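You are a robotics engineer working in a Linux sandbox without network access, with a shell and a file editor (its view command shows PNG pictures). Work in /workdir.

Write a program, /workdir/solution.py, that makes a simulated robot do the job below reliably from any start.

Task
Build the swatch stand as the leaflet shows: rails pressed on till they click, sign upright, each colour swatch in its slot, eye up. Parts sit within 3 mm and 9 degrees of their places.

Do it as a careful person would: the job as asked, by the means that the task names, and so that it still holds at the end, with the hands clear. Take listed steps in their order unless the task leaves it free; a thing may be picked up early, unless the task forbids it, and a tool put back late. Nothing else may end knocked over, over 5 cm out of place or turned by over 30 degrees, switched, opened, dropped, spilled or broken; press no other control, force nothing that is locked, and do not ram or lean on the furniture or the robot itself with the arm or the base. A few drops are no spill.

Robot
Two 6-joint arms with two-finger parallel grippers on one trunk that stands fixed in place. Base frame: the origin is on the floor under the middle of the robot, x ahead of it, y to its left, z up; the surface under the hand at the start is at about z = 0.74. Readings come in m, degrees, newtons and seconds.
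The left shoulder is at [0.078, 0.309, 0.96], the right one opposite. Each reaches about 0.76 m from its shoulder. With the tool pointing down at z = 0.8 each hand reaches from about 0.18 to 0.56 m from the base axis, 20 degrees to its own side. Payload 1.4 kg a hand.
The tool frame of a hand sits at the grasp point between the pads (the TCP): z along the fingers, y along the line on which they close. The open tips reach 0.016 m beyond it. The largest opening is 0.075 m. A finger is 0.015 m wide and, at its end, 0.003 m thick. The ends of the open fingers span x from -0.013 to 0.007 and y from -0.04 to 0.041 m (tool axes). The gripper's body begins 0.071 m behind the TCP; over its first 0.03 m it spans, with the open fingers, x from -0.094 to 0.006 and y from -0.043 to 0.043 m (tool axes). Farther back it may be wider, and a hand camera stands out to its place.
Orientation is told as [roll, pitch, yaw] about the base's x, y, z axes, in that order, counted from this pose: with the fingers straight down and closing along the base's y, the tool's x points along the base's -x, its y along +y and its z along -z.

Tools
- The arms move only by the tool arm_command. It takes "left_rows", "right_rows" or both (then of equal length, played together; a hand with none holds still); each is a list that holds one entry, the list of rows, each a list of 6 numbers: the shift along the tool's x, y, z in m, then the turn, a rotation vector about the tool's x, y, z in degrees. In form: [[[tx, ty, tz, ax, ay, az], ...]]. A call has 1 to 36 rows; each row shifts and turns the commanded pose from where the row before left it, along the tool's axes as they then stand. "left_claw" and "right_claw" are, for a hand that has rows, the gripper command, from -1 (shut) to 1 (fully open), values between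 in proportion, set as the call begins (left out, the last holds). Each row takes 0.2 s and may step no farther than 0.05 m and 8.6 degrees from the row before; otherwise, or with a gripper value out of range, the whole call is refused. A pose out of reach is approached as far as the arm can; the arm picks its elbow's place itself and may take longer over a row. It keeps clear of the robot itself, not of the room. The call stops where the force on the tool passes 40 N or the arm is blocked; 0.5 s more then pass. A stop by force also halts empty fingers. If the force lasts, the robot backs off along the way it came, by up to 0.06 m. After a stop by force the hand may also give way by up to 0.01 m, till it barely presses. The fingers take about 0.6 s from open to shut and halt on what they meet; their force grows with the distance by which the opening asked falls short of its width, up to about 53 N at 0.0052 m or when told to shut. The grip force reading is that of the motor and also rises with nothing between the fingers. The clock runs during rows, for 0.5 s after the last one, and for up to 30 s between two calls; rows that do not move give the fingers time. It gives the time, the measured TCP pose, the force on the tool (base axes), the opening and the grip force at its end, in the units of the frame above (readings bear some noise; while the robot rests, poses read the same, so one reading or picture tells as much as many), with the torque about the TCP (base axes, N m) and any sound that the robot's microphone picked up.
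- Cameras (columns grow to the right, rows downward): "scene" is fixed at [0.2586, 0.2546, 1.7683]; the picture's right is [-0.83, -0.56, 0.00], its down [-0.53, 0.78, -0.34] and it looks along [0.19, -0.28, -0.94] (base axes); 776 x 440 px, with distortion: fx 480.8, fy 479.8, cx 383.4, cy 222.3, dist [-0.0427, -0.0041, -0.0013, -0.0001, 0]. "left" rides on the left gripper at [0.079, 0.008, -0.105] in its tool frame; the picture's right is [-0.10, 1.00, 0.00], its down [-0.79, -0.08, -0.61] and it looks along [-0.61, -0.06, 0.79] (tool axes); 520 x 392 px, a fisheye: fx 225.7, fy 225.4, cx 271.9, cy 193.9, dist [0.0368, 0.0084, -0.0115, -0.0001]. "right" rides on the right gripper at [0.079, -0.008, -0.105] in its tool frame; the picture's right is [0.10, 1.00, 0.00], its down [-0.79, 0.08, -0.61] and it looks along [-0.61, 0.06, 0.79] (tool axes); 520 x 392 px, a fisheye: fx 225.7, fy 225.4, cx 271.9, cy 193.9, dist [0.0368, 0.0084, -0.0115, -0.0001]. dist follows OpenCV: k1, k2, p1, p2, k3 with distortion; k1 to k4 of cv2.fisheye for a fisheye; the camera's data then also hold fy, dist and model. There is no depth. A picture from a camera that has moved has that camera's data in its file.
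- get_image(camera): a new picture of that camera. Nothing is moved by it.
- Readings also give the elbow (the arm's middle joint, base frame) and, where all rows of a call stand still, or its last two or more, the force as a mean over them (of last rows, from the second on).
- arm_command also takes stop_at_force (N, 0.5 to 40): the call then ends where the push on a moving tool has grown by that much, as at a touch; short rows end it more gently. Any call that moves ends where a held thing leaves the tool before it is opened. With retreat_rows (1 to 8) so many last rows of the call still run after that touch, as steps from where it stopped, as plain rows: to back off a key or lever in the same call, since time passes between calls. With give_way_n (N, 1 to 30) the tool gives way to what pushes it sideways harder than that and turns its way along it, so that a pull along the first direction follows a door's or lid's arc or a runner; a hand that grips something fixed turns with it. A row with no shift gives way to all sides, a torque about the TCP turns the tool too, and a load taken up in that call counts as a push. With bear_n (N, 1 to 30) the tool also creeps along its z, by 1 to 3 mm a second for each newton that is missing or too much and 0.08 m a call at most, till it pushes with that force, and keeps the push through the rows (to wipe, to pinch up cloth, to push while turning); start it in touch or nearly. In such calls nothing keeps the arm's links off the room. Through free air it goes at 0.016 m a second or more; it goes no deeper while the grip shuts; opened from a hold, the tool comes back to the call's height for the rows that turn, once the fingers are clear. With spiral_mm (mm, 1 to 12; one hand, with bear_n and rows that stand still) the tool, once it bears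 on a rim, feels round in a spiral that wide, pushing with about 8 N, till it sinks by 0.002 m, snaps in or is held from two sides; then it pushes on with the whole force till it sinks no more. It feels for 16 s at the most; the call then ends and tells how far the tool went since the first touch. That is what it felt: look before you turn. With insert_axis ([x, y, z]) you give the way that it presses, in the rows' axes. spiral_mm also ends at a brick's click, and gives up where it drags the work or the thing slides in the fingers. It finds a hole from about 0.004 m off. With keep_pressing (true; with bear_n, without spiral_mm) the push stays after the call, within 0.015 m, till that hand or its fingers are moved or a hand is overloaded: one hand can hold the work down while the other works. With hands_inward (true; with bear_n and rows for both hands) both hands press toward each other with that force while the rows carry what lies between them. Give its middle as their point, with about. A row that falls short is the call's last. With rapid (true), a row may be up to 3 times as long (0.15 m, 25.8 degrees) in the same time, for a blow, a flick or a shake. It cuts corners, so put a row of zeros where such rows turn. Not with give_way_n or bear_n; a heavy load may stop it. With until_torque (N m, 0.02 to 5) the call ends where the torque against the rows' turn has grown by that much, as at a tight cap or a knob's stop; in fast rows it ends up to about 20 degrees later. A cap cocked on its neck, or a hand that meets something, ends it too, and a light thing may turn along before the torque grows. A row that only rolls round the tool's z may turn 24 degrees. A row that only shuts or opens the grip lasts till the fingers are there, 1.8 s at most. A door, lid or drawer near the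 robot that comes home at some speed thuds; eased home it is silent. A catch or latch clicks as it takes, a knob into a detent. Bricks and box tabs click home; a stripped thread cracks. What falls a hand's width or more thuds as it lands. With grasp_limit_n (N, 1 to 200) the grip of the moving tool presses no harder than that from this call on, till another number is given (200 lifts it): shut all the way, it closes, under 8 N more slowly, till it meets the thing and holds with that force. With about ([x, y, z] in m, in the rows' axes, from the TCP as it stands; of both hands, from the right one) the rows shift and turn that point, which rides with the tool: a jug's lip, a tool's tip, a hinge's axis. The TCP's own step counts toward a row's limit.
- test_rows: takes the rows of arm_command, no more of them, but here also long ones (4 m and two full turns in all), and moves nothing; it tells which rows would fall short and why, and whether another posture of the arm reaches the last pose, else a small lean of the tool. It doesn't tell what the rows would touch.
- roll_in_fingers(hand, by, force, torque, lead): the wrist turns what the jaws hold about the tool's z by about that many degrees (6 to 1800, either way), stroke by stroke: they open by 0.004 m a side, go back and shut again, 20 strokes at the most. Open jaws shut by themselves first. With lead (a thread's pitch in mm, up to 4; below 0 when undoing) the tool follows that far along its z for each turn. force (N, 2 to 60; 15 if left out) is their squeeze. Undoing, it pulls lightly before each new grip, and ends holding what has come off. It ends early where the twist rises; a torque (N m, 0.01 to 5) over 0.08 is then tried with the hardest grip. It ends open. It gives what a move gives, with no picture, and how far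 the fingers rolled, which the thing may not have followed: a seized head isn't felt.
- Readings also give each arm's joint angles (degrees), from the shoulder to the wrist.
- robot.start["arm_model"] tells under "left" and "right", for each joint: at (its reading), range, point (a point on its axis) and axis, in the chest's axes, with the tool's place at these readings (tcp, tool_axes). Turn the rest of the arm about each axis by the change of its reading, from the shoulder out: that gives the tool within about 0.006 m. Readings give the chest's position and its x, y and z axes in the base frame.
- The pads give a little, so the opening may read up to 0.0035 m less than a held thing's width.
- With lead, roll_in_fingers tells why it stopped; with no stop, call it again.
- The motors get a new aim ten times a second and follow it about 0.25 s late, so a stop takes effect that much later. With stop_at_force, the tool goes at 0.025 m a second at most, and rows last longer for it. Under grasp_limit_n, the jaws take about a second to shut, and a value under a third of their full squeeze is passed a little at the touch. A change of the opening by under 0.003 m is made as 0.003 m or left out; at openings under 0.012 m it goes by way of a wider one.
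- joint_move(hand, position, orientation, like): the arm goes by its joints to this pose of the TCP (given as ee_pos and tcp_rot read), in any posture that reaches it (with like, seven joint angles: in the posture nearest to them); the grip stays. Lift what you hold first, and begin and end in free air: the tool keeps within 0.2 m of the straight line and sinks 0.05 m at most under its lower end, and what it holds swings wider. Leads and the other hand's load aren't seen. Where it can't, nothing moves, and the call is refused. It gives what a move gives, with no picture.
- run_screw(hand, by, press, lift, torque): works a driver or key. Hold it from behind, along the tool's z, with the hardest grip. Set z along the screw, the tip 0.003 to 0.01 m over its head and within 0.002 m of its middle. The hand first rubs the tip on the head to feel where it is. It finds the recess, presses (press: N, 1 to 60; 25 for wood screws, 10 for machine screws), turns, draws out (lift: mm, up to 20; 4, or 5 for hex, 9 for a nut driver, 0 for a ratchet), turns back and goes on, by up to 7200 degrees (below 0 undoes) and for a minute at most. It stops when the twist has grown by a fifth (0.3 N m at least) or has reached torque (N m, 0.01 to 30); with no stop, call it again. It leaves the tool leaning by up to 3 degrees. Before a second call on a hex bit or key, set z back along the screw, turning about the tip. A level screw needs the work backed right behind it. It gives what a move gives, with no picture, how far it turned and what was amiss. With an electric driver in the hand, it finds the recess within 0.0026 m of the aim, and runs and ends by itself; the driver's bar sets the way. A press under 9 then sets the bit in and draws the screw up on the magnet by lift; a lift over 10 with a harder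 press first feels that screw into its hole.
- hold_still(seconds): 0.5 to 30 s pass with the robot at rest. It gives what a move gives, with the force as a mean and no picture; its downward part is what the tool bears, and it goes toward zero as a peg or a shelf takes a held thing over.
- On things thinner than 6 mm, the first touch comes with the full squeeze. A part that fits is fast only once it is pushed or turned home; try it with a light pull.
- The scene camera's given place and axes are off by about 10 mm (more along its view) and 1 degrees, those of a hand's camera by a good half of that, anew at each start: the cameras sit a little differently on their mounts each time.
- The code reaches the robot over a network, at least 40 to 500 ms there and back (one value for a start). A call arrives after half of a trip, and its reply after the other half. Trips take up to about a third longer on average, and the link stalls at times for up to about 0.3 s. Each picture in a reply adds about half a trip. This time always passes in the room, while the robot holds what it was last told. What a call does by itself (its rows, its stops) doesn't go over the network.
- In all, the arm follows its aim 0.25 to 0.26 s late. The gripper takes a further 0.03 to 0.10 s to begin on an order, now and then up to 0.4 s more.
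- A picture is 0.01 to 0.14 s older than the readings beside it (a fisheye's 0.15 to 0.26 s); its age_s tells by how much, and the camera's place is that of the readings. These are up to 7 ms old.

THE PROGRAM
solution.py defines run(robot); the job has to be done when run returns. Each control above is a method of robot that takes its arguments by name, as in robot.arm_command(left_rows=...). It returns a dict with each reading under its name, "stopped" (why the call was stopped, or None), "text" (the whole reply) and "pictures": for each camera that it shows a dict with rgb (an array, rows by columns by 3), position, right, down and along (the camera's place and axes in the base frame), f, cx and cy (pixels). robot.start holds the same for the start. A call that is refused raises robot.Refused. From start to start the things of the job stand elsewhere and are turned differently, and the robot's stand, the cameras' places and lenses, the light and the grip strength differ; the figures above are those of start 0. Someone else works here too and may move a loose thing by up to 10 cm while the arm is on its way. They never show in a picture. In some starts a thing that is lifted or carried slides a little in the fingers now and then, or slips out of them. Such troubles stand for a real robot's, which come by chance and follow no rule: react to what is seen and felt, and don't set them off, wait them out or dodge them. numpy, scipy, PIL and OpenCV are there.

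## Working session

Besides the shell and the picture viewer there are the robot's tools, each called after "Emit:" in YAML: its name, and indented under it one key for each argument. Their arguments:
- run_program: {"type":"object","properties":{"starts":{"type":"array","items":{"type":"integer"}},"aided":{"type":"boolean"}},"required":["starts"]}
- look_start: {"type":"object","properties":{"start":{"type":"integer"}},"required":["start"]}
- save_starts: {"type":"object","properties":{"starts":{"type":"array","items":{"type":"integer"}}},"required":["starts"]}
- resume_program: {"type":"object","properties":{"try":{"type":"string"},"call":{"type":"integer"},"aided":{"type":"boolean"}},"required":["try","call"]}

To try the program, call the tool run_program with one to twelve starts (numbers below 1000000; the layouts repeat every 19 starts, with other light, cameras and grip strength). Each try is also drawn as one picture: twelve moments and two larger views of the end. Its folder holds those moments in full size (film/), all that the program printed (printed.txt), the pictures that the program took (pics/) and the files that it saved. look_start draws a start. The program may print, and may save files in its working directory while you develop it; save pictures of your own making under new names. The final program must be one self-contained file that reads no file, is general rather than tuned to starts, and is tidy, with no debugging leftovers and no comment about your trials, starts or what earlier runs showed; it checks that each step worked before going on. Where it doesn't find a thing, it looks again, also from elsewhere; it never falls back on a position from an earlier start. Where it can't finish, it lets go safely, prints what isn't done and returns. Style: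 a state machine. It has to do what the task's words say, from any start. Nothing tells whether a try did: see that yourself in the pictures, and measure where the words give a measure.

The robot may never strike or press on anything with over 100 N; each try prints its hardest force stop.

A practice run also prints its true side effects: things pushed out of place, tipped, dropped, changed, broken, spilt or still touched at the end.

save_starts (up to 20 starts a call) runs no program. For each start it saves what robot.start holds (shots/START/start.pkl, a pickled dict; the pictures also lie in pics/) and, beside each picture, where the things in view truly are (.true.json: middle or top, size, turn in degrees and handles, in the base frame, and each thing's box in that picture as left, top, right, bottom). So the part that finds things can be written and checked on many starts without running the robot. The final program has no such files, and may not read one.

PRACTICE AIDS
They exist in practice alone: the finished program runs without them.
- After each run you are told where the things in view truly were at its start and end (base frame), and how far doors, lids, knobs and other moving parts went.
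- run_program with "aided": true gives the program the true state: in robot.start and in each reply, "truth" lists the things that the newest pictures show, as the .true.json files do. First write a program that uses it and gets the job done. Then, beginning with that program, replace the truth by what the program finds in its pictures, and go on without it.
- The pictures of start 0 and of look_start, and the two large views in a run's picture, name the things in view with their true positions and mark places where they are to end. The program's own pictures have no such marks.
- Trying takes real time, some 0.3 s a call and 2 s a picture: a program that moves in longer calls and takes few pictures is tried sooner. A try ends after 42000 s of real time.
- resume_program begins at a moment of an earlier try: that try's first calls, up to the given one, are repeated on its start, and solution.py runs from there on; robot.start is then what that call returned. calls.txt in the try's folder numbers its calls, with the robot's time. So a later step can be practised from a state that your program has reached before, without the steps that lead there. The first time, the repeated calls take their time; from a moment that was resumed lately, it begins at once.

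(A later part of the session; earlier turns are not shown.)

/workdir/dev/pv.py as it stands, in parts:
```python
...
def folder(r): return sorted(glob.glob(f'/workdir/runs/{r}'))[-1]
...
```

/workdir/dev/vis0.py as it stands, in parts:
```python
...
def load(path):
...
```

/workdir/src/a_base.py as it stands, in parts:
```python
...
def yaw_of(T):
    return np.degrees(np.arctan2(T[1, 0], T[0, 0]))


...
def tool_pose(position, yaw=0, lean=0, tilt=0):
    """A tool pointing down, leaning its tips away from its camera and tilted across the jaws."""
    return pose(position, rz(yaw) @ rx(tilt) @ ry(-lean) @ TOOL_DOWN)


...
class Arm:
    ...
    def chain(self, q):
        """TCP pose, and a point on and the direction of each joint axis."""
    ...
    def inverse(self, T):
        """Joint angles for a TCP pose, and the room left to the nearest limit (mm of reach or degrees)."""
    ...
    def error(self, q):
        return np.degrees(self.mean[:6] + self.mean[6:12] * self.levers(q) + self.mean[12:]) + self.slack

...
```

View /workdir/v/a.png

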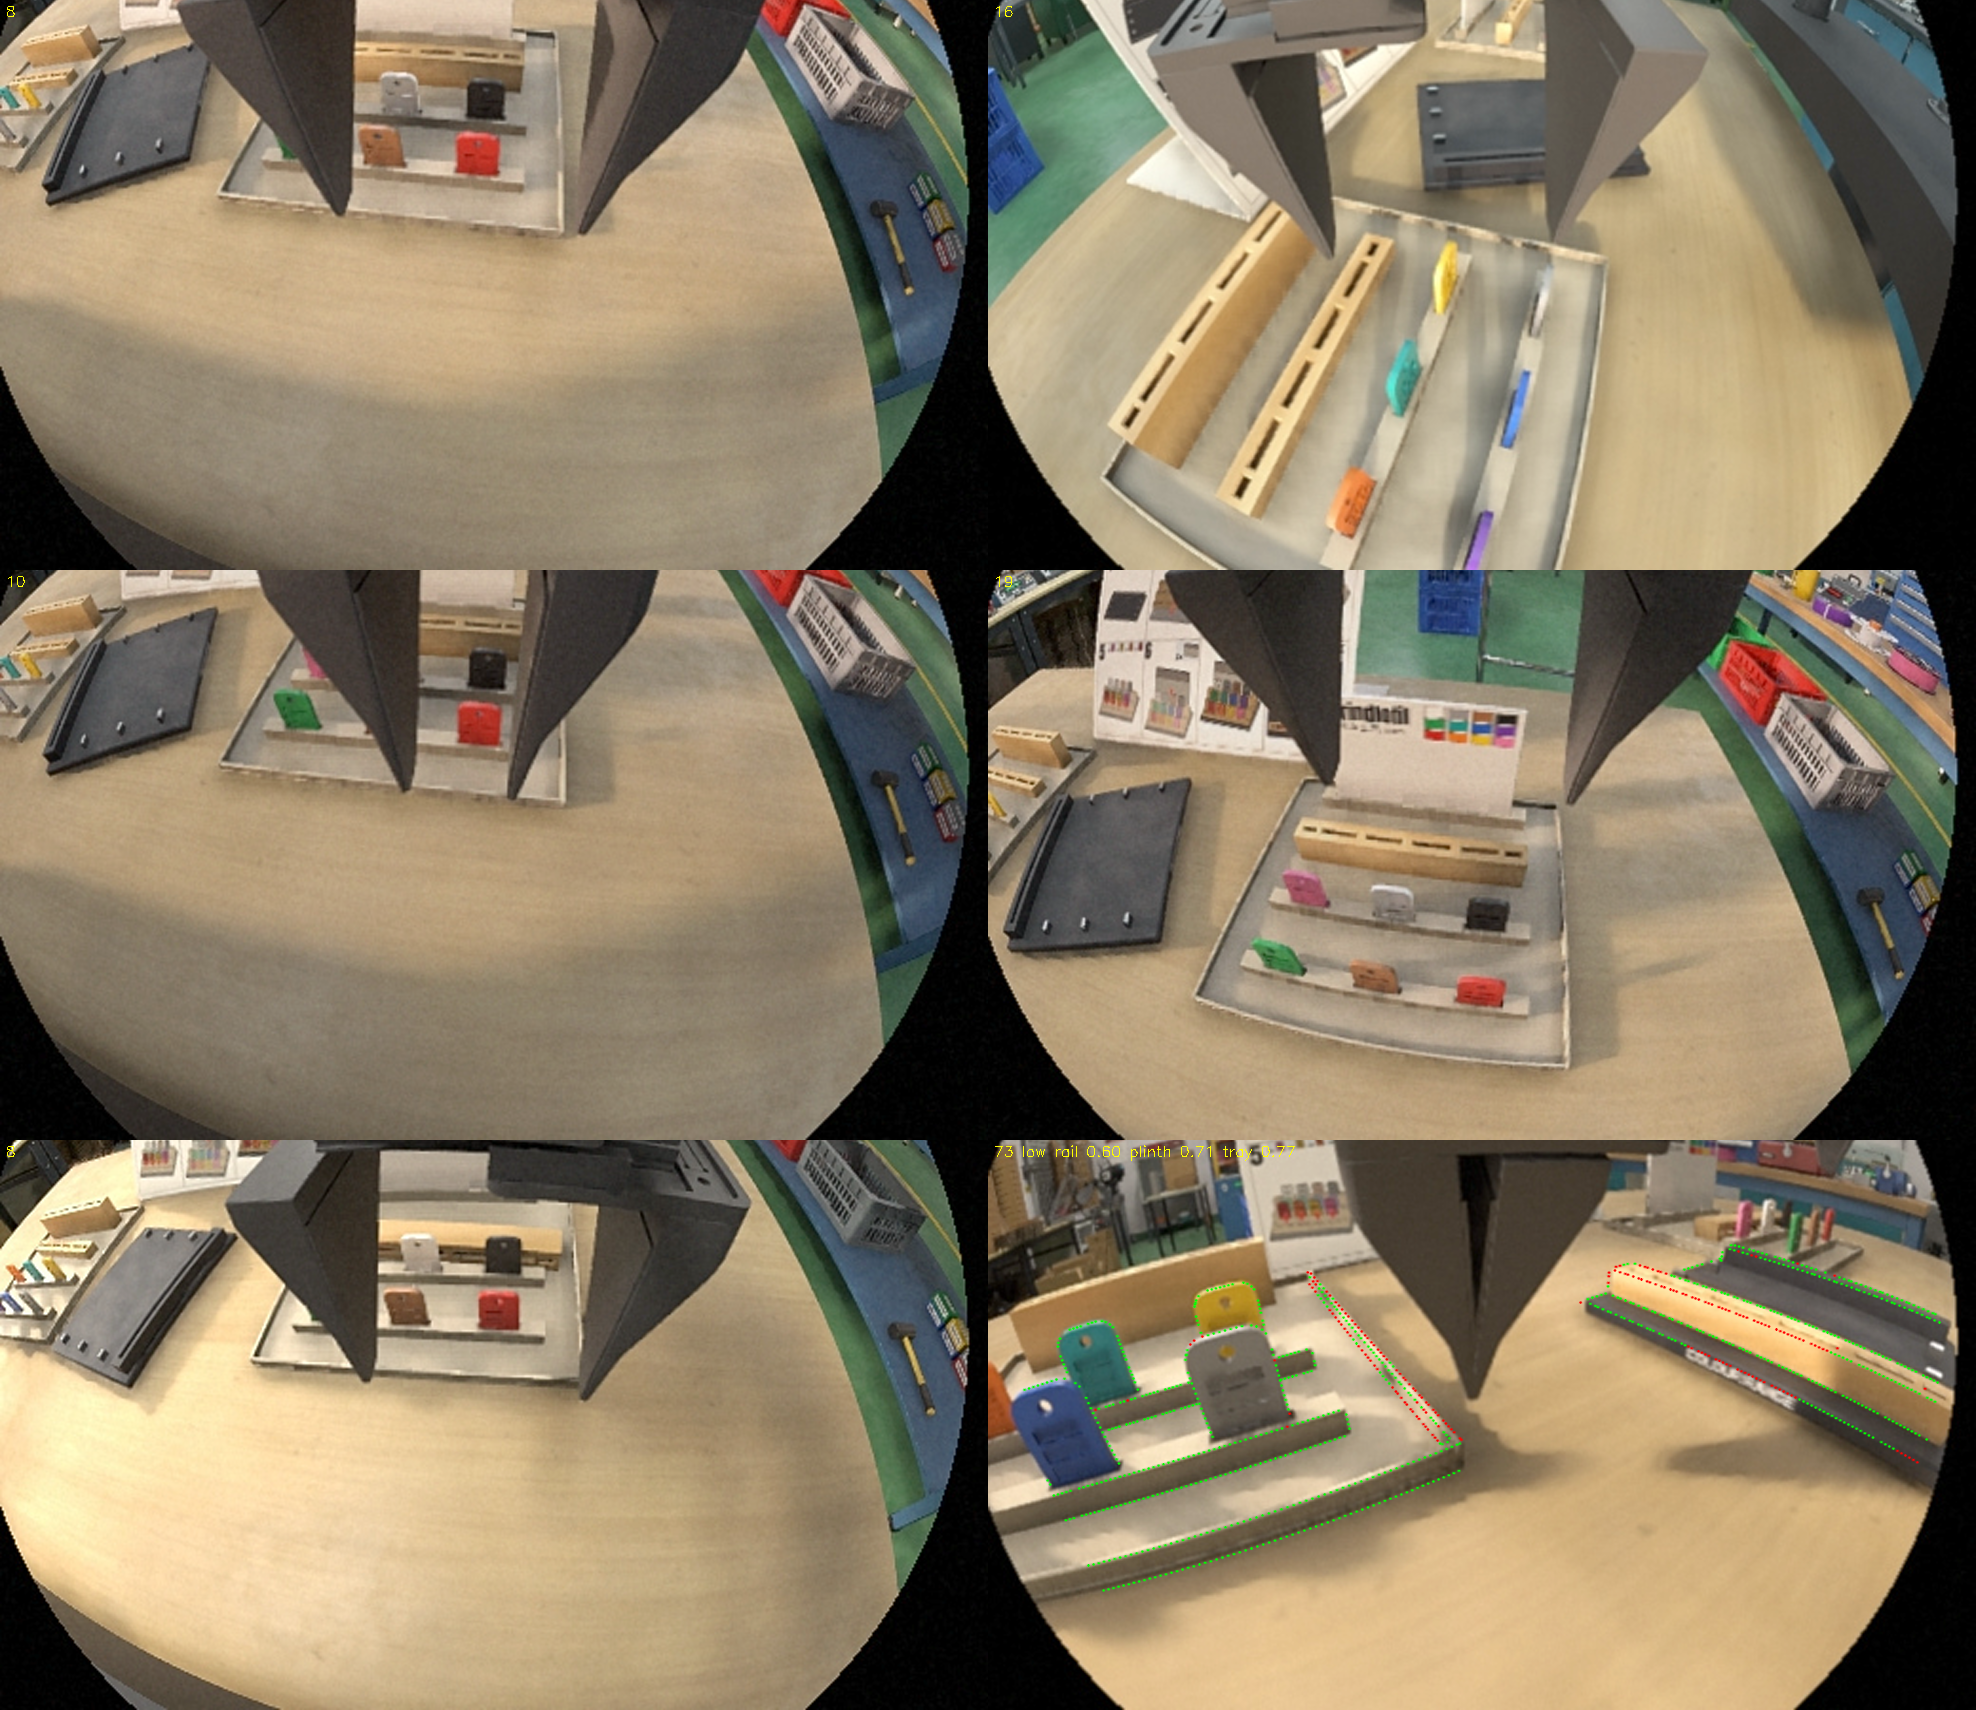

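```bash
cd /workdir/dev; cat > s3.py <<'E'
from rp import *
d=folder(sys.argv[1]);lo,hi=int(sys.argv[2]),int(sys.argv[3]);last=-1
for f in sorted(glob.glob(d+'/ck_*'),key=os.path.getmtime):
    n=int(os.path.basename(f).split('_')[1])
    if lo<=n<=hi and n!=last:
        s,nm=pickle.load(open(f,'rb'));last=n
        e=[ (a.chain(q+a.error(q))[0]-a.chain(q)[0])[:3,3].round(0) for a in s.arms for q in [a.inverse(tool_pose((370,0,830),180 if 0 else 0,20))[0]]]
        print(n,nm,s.plinth.T[:3,3].round(0),round(yaw_of(s.plinth.T),1),'err',*e,'trays',*[t.T[:2,3].round(0) for t in s.trays.values()])
E
python3 s3.py 021_start101 25 180; awk '/== .* draw_plinth/{p=1} /== 105 pick/{p=0} p' ../runs/021_start101/say.txt | grep "see\|plan\|room" | cut -c1-110 | head -50
```

```text
30 search [490.  51. 740.] -172.3 err [26. -3.  6.] [-10.   6.  -3.] trays [536. 372.] [ 524. -248.]
45 draw_plinth [367.  11. 740.] -178.7 err [26. -3.  6.] [-9.  6. -4.] trays [536. 372.] [ 525. -248.]
56 next_part [369.   9. 740.] -179.1 err [28. -8.  5.] [-7.  5. -4.] trays [542. 370.] [ 526. -251.]
63 insert [369.   9. 740.] -179.0 err [28. -8.  6.] [-6.  4. -4.] trays [542. 370.] [ 526. -250.]
68 feel [369.   9. 740.] -179.1 err [28. -7.  6.] [-6.  4. -4.] trays [542. 370.] [ 526. -250.]
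69 release [369.   9. 740.] -179.1 err [29. -6.  6.] [-6.  4. -4.] trays [542. 370.] [ 526. -250.]
72 check [369.   9. 740.] -179.1 err [28. -7.  6.] [-6.  4. -4.] trays [542. 370.] [ 526. -250.]
74 next_part [370.  16. 740.] -179.5 err [27. -7.  6.] [-6.  5. -4.] trays [541. 371.] [ 527. -249.]
87 next_part [370.  15. 740.] -179.6 err [27. -7.  6.] [-6.  5. -3.] trays [541. 370.] [ 525. -251.]
95 insert [403.  12. 740.] -179.1 err [28. -7.  6.] [-9.  4. -5.] trays [541. 370.] [ 525. -251.]
99 feel [404.  12. 740.] -179.1 err [28. -7.  6.] [-8.  6. -4.] trays [541. 370.] [ 525. -251.]
100 release [404.  12. 740.] -179.1 err [28. -7.  6.] [-8.  6. -4.] trays [541. 370.] [ 525. -251.]
103 check [404.  12. 740.] -179.1 err [28. -7.  6.] [-7.  5. -4.] trays [541. 370.] [ 525. -251.]
105 next_part [405.  14. 740.] -179.5 err [27. -8.  6.] [-7.  5. -4.] trays [541. 370.] [ 526. -251.]
118 next_part [405.  13. 740.] -179.5 err [28. -7.  6.] [-7.  5. -4.] trays [542. 369.] [ 526. -251.]
125 insert [408.  -4. 740.] 179.7 err [29. -9.  7.] [-6.  5. -2.] trays [542. 370.] [ 525. -251.]
130 feel [407.  -4. 740.] 179.7 err [28. -9.  6.] [-6.  5. -3.] trays [542. 370.] [ 525. -250.]
139 back_off [407.  -4. 740.] 179.7 err [28. -9.  6.] [-6.  5. -3.] trays [542. 370.] [ 525. -250.]
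142 search [407.  -4. 740.] 179.7 err [28. -8.  6.] [-7.  6. -3.] trays [542. 370.] [ 525. -250.]
156 draw_plinth [371.  17. 740.] 180.0 err [28. -9.  6.] [-7.  5. -3.] trays [543. 370.] [ 525. -251.]
163 insert [329.  16. 740.] -179.8 err [31. -5.  6.] [-6.  5. -3.] trays [543. 371.] [ 525. -250.]
168 feel [329.  16. 740.] -179.8 err [30. -7.  6.] [-6.  5. -3.] trays [543. 371.] [ 525. -250.]
170 press [329.  16. 740.] -179.8 err [29. -7.  6.] [-6.  5. -3.] trays [543. 371.] [ 525. -250.]
171 release [329.  16. 740.] -179.8 err [29. -7.  6.] [-6.  5. -3.] trays [543. 371.] [ 525. -250.]
174 check [329.  16. 740.] -179.8 err [29. -8.  6.] [-6.  5. -3.] trays [543. 371.] [ 525. -250.]
176 next_part [328.  18. 740.] -179.9 err [29. -8.  6.] [-6.  5. -3.] trays [543. 371.] [ 525. -250.]
  # room 21.13 -88.1 7.72
  # plan plinth right 21 21 [ 2.  78.5 30.7] [-0.3  0.  -0.9] [365.   5.]
   see 32 plinth 0.55 OK 441 d [-1.2  1.5  1.1] [ 0.4  0.3 -0.1]
   see 32 plinth 0.55 OK 442 d [-1.3  1.5  1.1] [ 0.3  0.3 -0.1]
   see 32 plinth 0.58 OK 423 d [-8.8  0.5  1.1] [ 0.4  0.4 -0.1]
   see 34 plinth 0.6 OK 468 d [-1.   1.7  0.7] [ 0.1  0.  -0. ]
   see 34 plinth 0.6 OK 466 d [-1.2  1.7  0.8] [-0.  -0.   0.1]
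   see 34 plinth 0.62 OK 456 d [-6.8  1.   1. ] [-0.1 -0.1  0.1]
   see 37 plinth 0.57 OK 499 d [-0.   0.2  0.4] [-0.2 -0.1 -0. ]
   see 37 plinth 0.57 OK 499 d [-0.2  0.2  0.4] [-0.2 -0.1 -0. ]
   see 37 plinth 0.77 OK 379 d [-35.6  -4.6   0.3] [-0.1  0.2 -0.1]
   see 44 plinth 0.83 OK 491 d [-1.7  1.1  1.9] [ 0.4 -0.   0.1]
  # room 21.16 18.53 1.29
   see 47 tray+ 0.9 OK 596 d [4.4 0.5 2.1] [ 0.1 -0.3 -0. ]
   see 47 low rail 0.8 OK 204 d [-0.2  0.  -0.6] [-0.   0.1 -0.1]
   see 49 tray+ 0.94 OK 572 d [1.7 0.5 0.3] [ 0.  -0.2 -0. ]
   see 49 low rail 0.78 OK 221 d [-0.2  0.1 -0.3] [-0.   0.1 -0. ]
   see 51 tray+ 0.93 OK 448 d [ 0.9  0.5 -0.1] [ 0.1 -0.2  0.1]
   see 51 low rail 0.75 OK 250 d [-0.1  0.2 -0.2] [-0.  0. -0.]
   see 59 plinth 0.75 OK 556 d [1.2 0.4 0.7] [ 0.1 -0.1 -0.1]
   see 59 low rail 0.55 OK 154 d [-0.5  2.6  0.1] [ 0.9 -0.3  0.2]
   see 59 low rail 0.55 OK 151 d [-3.5  2.6  0.1] [ 1.1 -0.3  0.3]
   see 59 low rail 0.61 OK 133 d [-32.1   2.    0.5] [ 1.6 -0.1  0.7]
   see 59 low rail 0.61 OK 132 d [-32.9   1.5   0.9] [ 2.2 -0.2  0.5]
   see 60 plinth 0.65 OK 470 d [-1.2  0.8 -1.4] [0.2 0.3 0.3]
   see 60 plinth 0.65 OK 470 d [-1.2  0.8 -1.4] [0.2 0.3 0.3]
   see 60 plinth 0.83 OK 572 d [31.3  1.4 -1.7] [0.1 0.3 0.3]
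   see 60 low rail 0.68 OK 228 d [-6.5 -0.5  0.5] [-1.  -0.1 -0.2]
   see 60 low rail 0.68 OK 209 d [-6.7 -0.5  0.7] [-1.3  0.  -0.2]
   see 60 low rail 0.68 OK 211 d [-6.7 -0.5  0.7] [-1.3  0.  -0.2]
   see 60 low rail 0.68 OK 201 d [25.7  0.1  1.2] [-1.7 -0.4 -0.1]
   see 62 plinth 0.39 FAIL 619 d [0. 0. 0.] [0. 0. 0.]
   see 62 plinth 0.39 FAIL 619 d [0. 0. 0.] [0. 0. 0.]
   see 62 plinth 0.72 OK 508 d [-35.3   0.1  -0. ] [-0.   0.   0.2]
   see 62 low rail 0.64 OK 204 d [0.9 0.1 1. ] [ 0.3 -0.1 -0.1]
   see 62 low rail 0.63 OK 215 d [ 0.7 -0.3  1.4] [ 0.6 -0.   0.1]
   see 62 low rail 0.65 OK 206 d [ 0.7 -0.7  1.9] [1.4 0.1 0.3]
   see 62 low rail 0.65 OK 208 d [ 0.6 -0.9  2.1] [2.  0.2 0.4]
   see 63 plinth 0.75 OK 343 d [-0.3  0.2  0.1] [-0.   0.  -0.2]
   see 63 low rail 0.7 OK 220 d [-0.1 -0.  -0.4] [-0.3 -0.1 -0. ]
   see 63 low rail 0.71 OK 192 d [-0.3 -0.1 -0.2] [-0.7 -0.  -0. ]
   see 63 low rail 0.68 OK 166 d [-0.4 -0.1 -0.1] [-1.   0.  -0.1]
   see 63 low rail 0.6 OK 181 d [27.5  0.7  1.3] [-1.6 -0.9  0.1]
   see 65 plinth 0.85 OK 362 d [-0.4 -0.7  0. ] [-0.2  0.1 -0. ]
   see 65 low rail 0.75 OK 211 d [-0. -0.  0.] [-0.2  0.  -0. ]
   see 74 plinth 0.63 OK 192 d [ 1.3  6.9 -0.2] [-0.2  0.  -0.5]
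   see 74 plinth 0.63 OK 190 d [0.6 7.5 0.1] [-0.2  0.  -0.7]
   see 74 plinth 0.63 OK 221 d [30.2 10.5  1. ] [-0.1 -0.3  0.4]
   see 74 low rail 0.72 OK 231 d [ 0.2 -0.6  1.1] [0.2 0.1 0.1]
   see 77 tray+ 0.9 OK 936 d [-1.3 -2.4 -2.8] [-0.1  0.1  0.1]
```

```bash
cd /workdir; ls; ls src dev v | head -120; wc -l src/*.py; cat solution.py
```

```text
dev
k0.py
mont.py
pics
runs
shots
solution.py
src
start0
v
dev:
__pycache__
b1.py
b2.py
b3.py
cal0.py
cal15.pkl
devw.py
fake.py
fing.pkl
g1.py
g2.py
g3.py
g4.py
g5.py
g6.py
g7.py
g8.py
h0.py
k1.py
k2.py
kin.py
lm.py
marks.pk
o1.py
o2.py
o3.py
pv.py
pv.tmp
q1.py
q2.py
q3.py
q4.py
q5.py
rp.py
s1.py
s2.py
s3.py
say.txt
sm.py
t1.py
t2.py
t3.py
t4.py
t5.py
t6.py
t7.py
t8.py
t9.py
vis0.py
vis1.py
w1.py
w2.py
z.py

src:
__pycache__
a_base.py
b_rig.py
c_job.py

v:
a.png
b.png
g0.png
g1.png
g2.png
g3.png
g4.png
src_019
src_020
  865 src/a_base.py
  226 src/b_rig.py
  641 src/c_job.py
 1732 total
import sys;sys.path.insert(0,'/workdir/dev')
from devw import run
```

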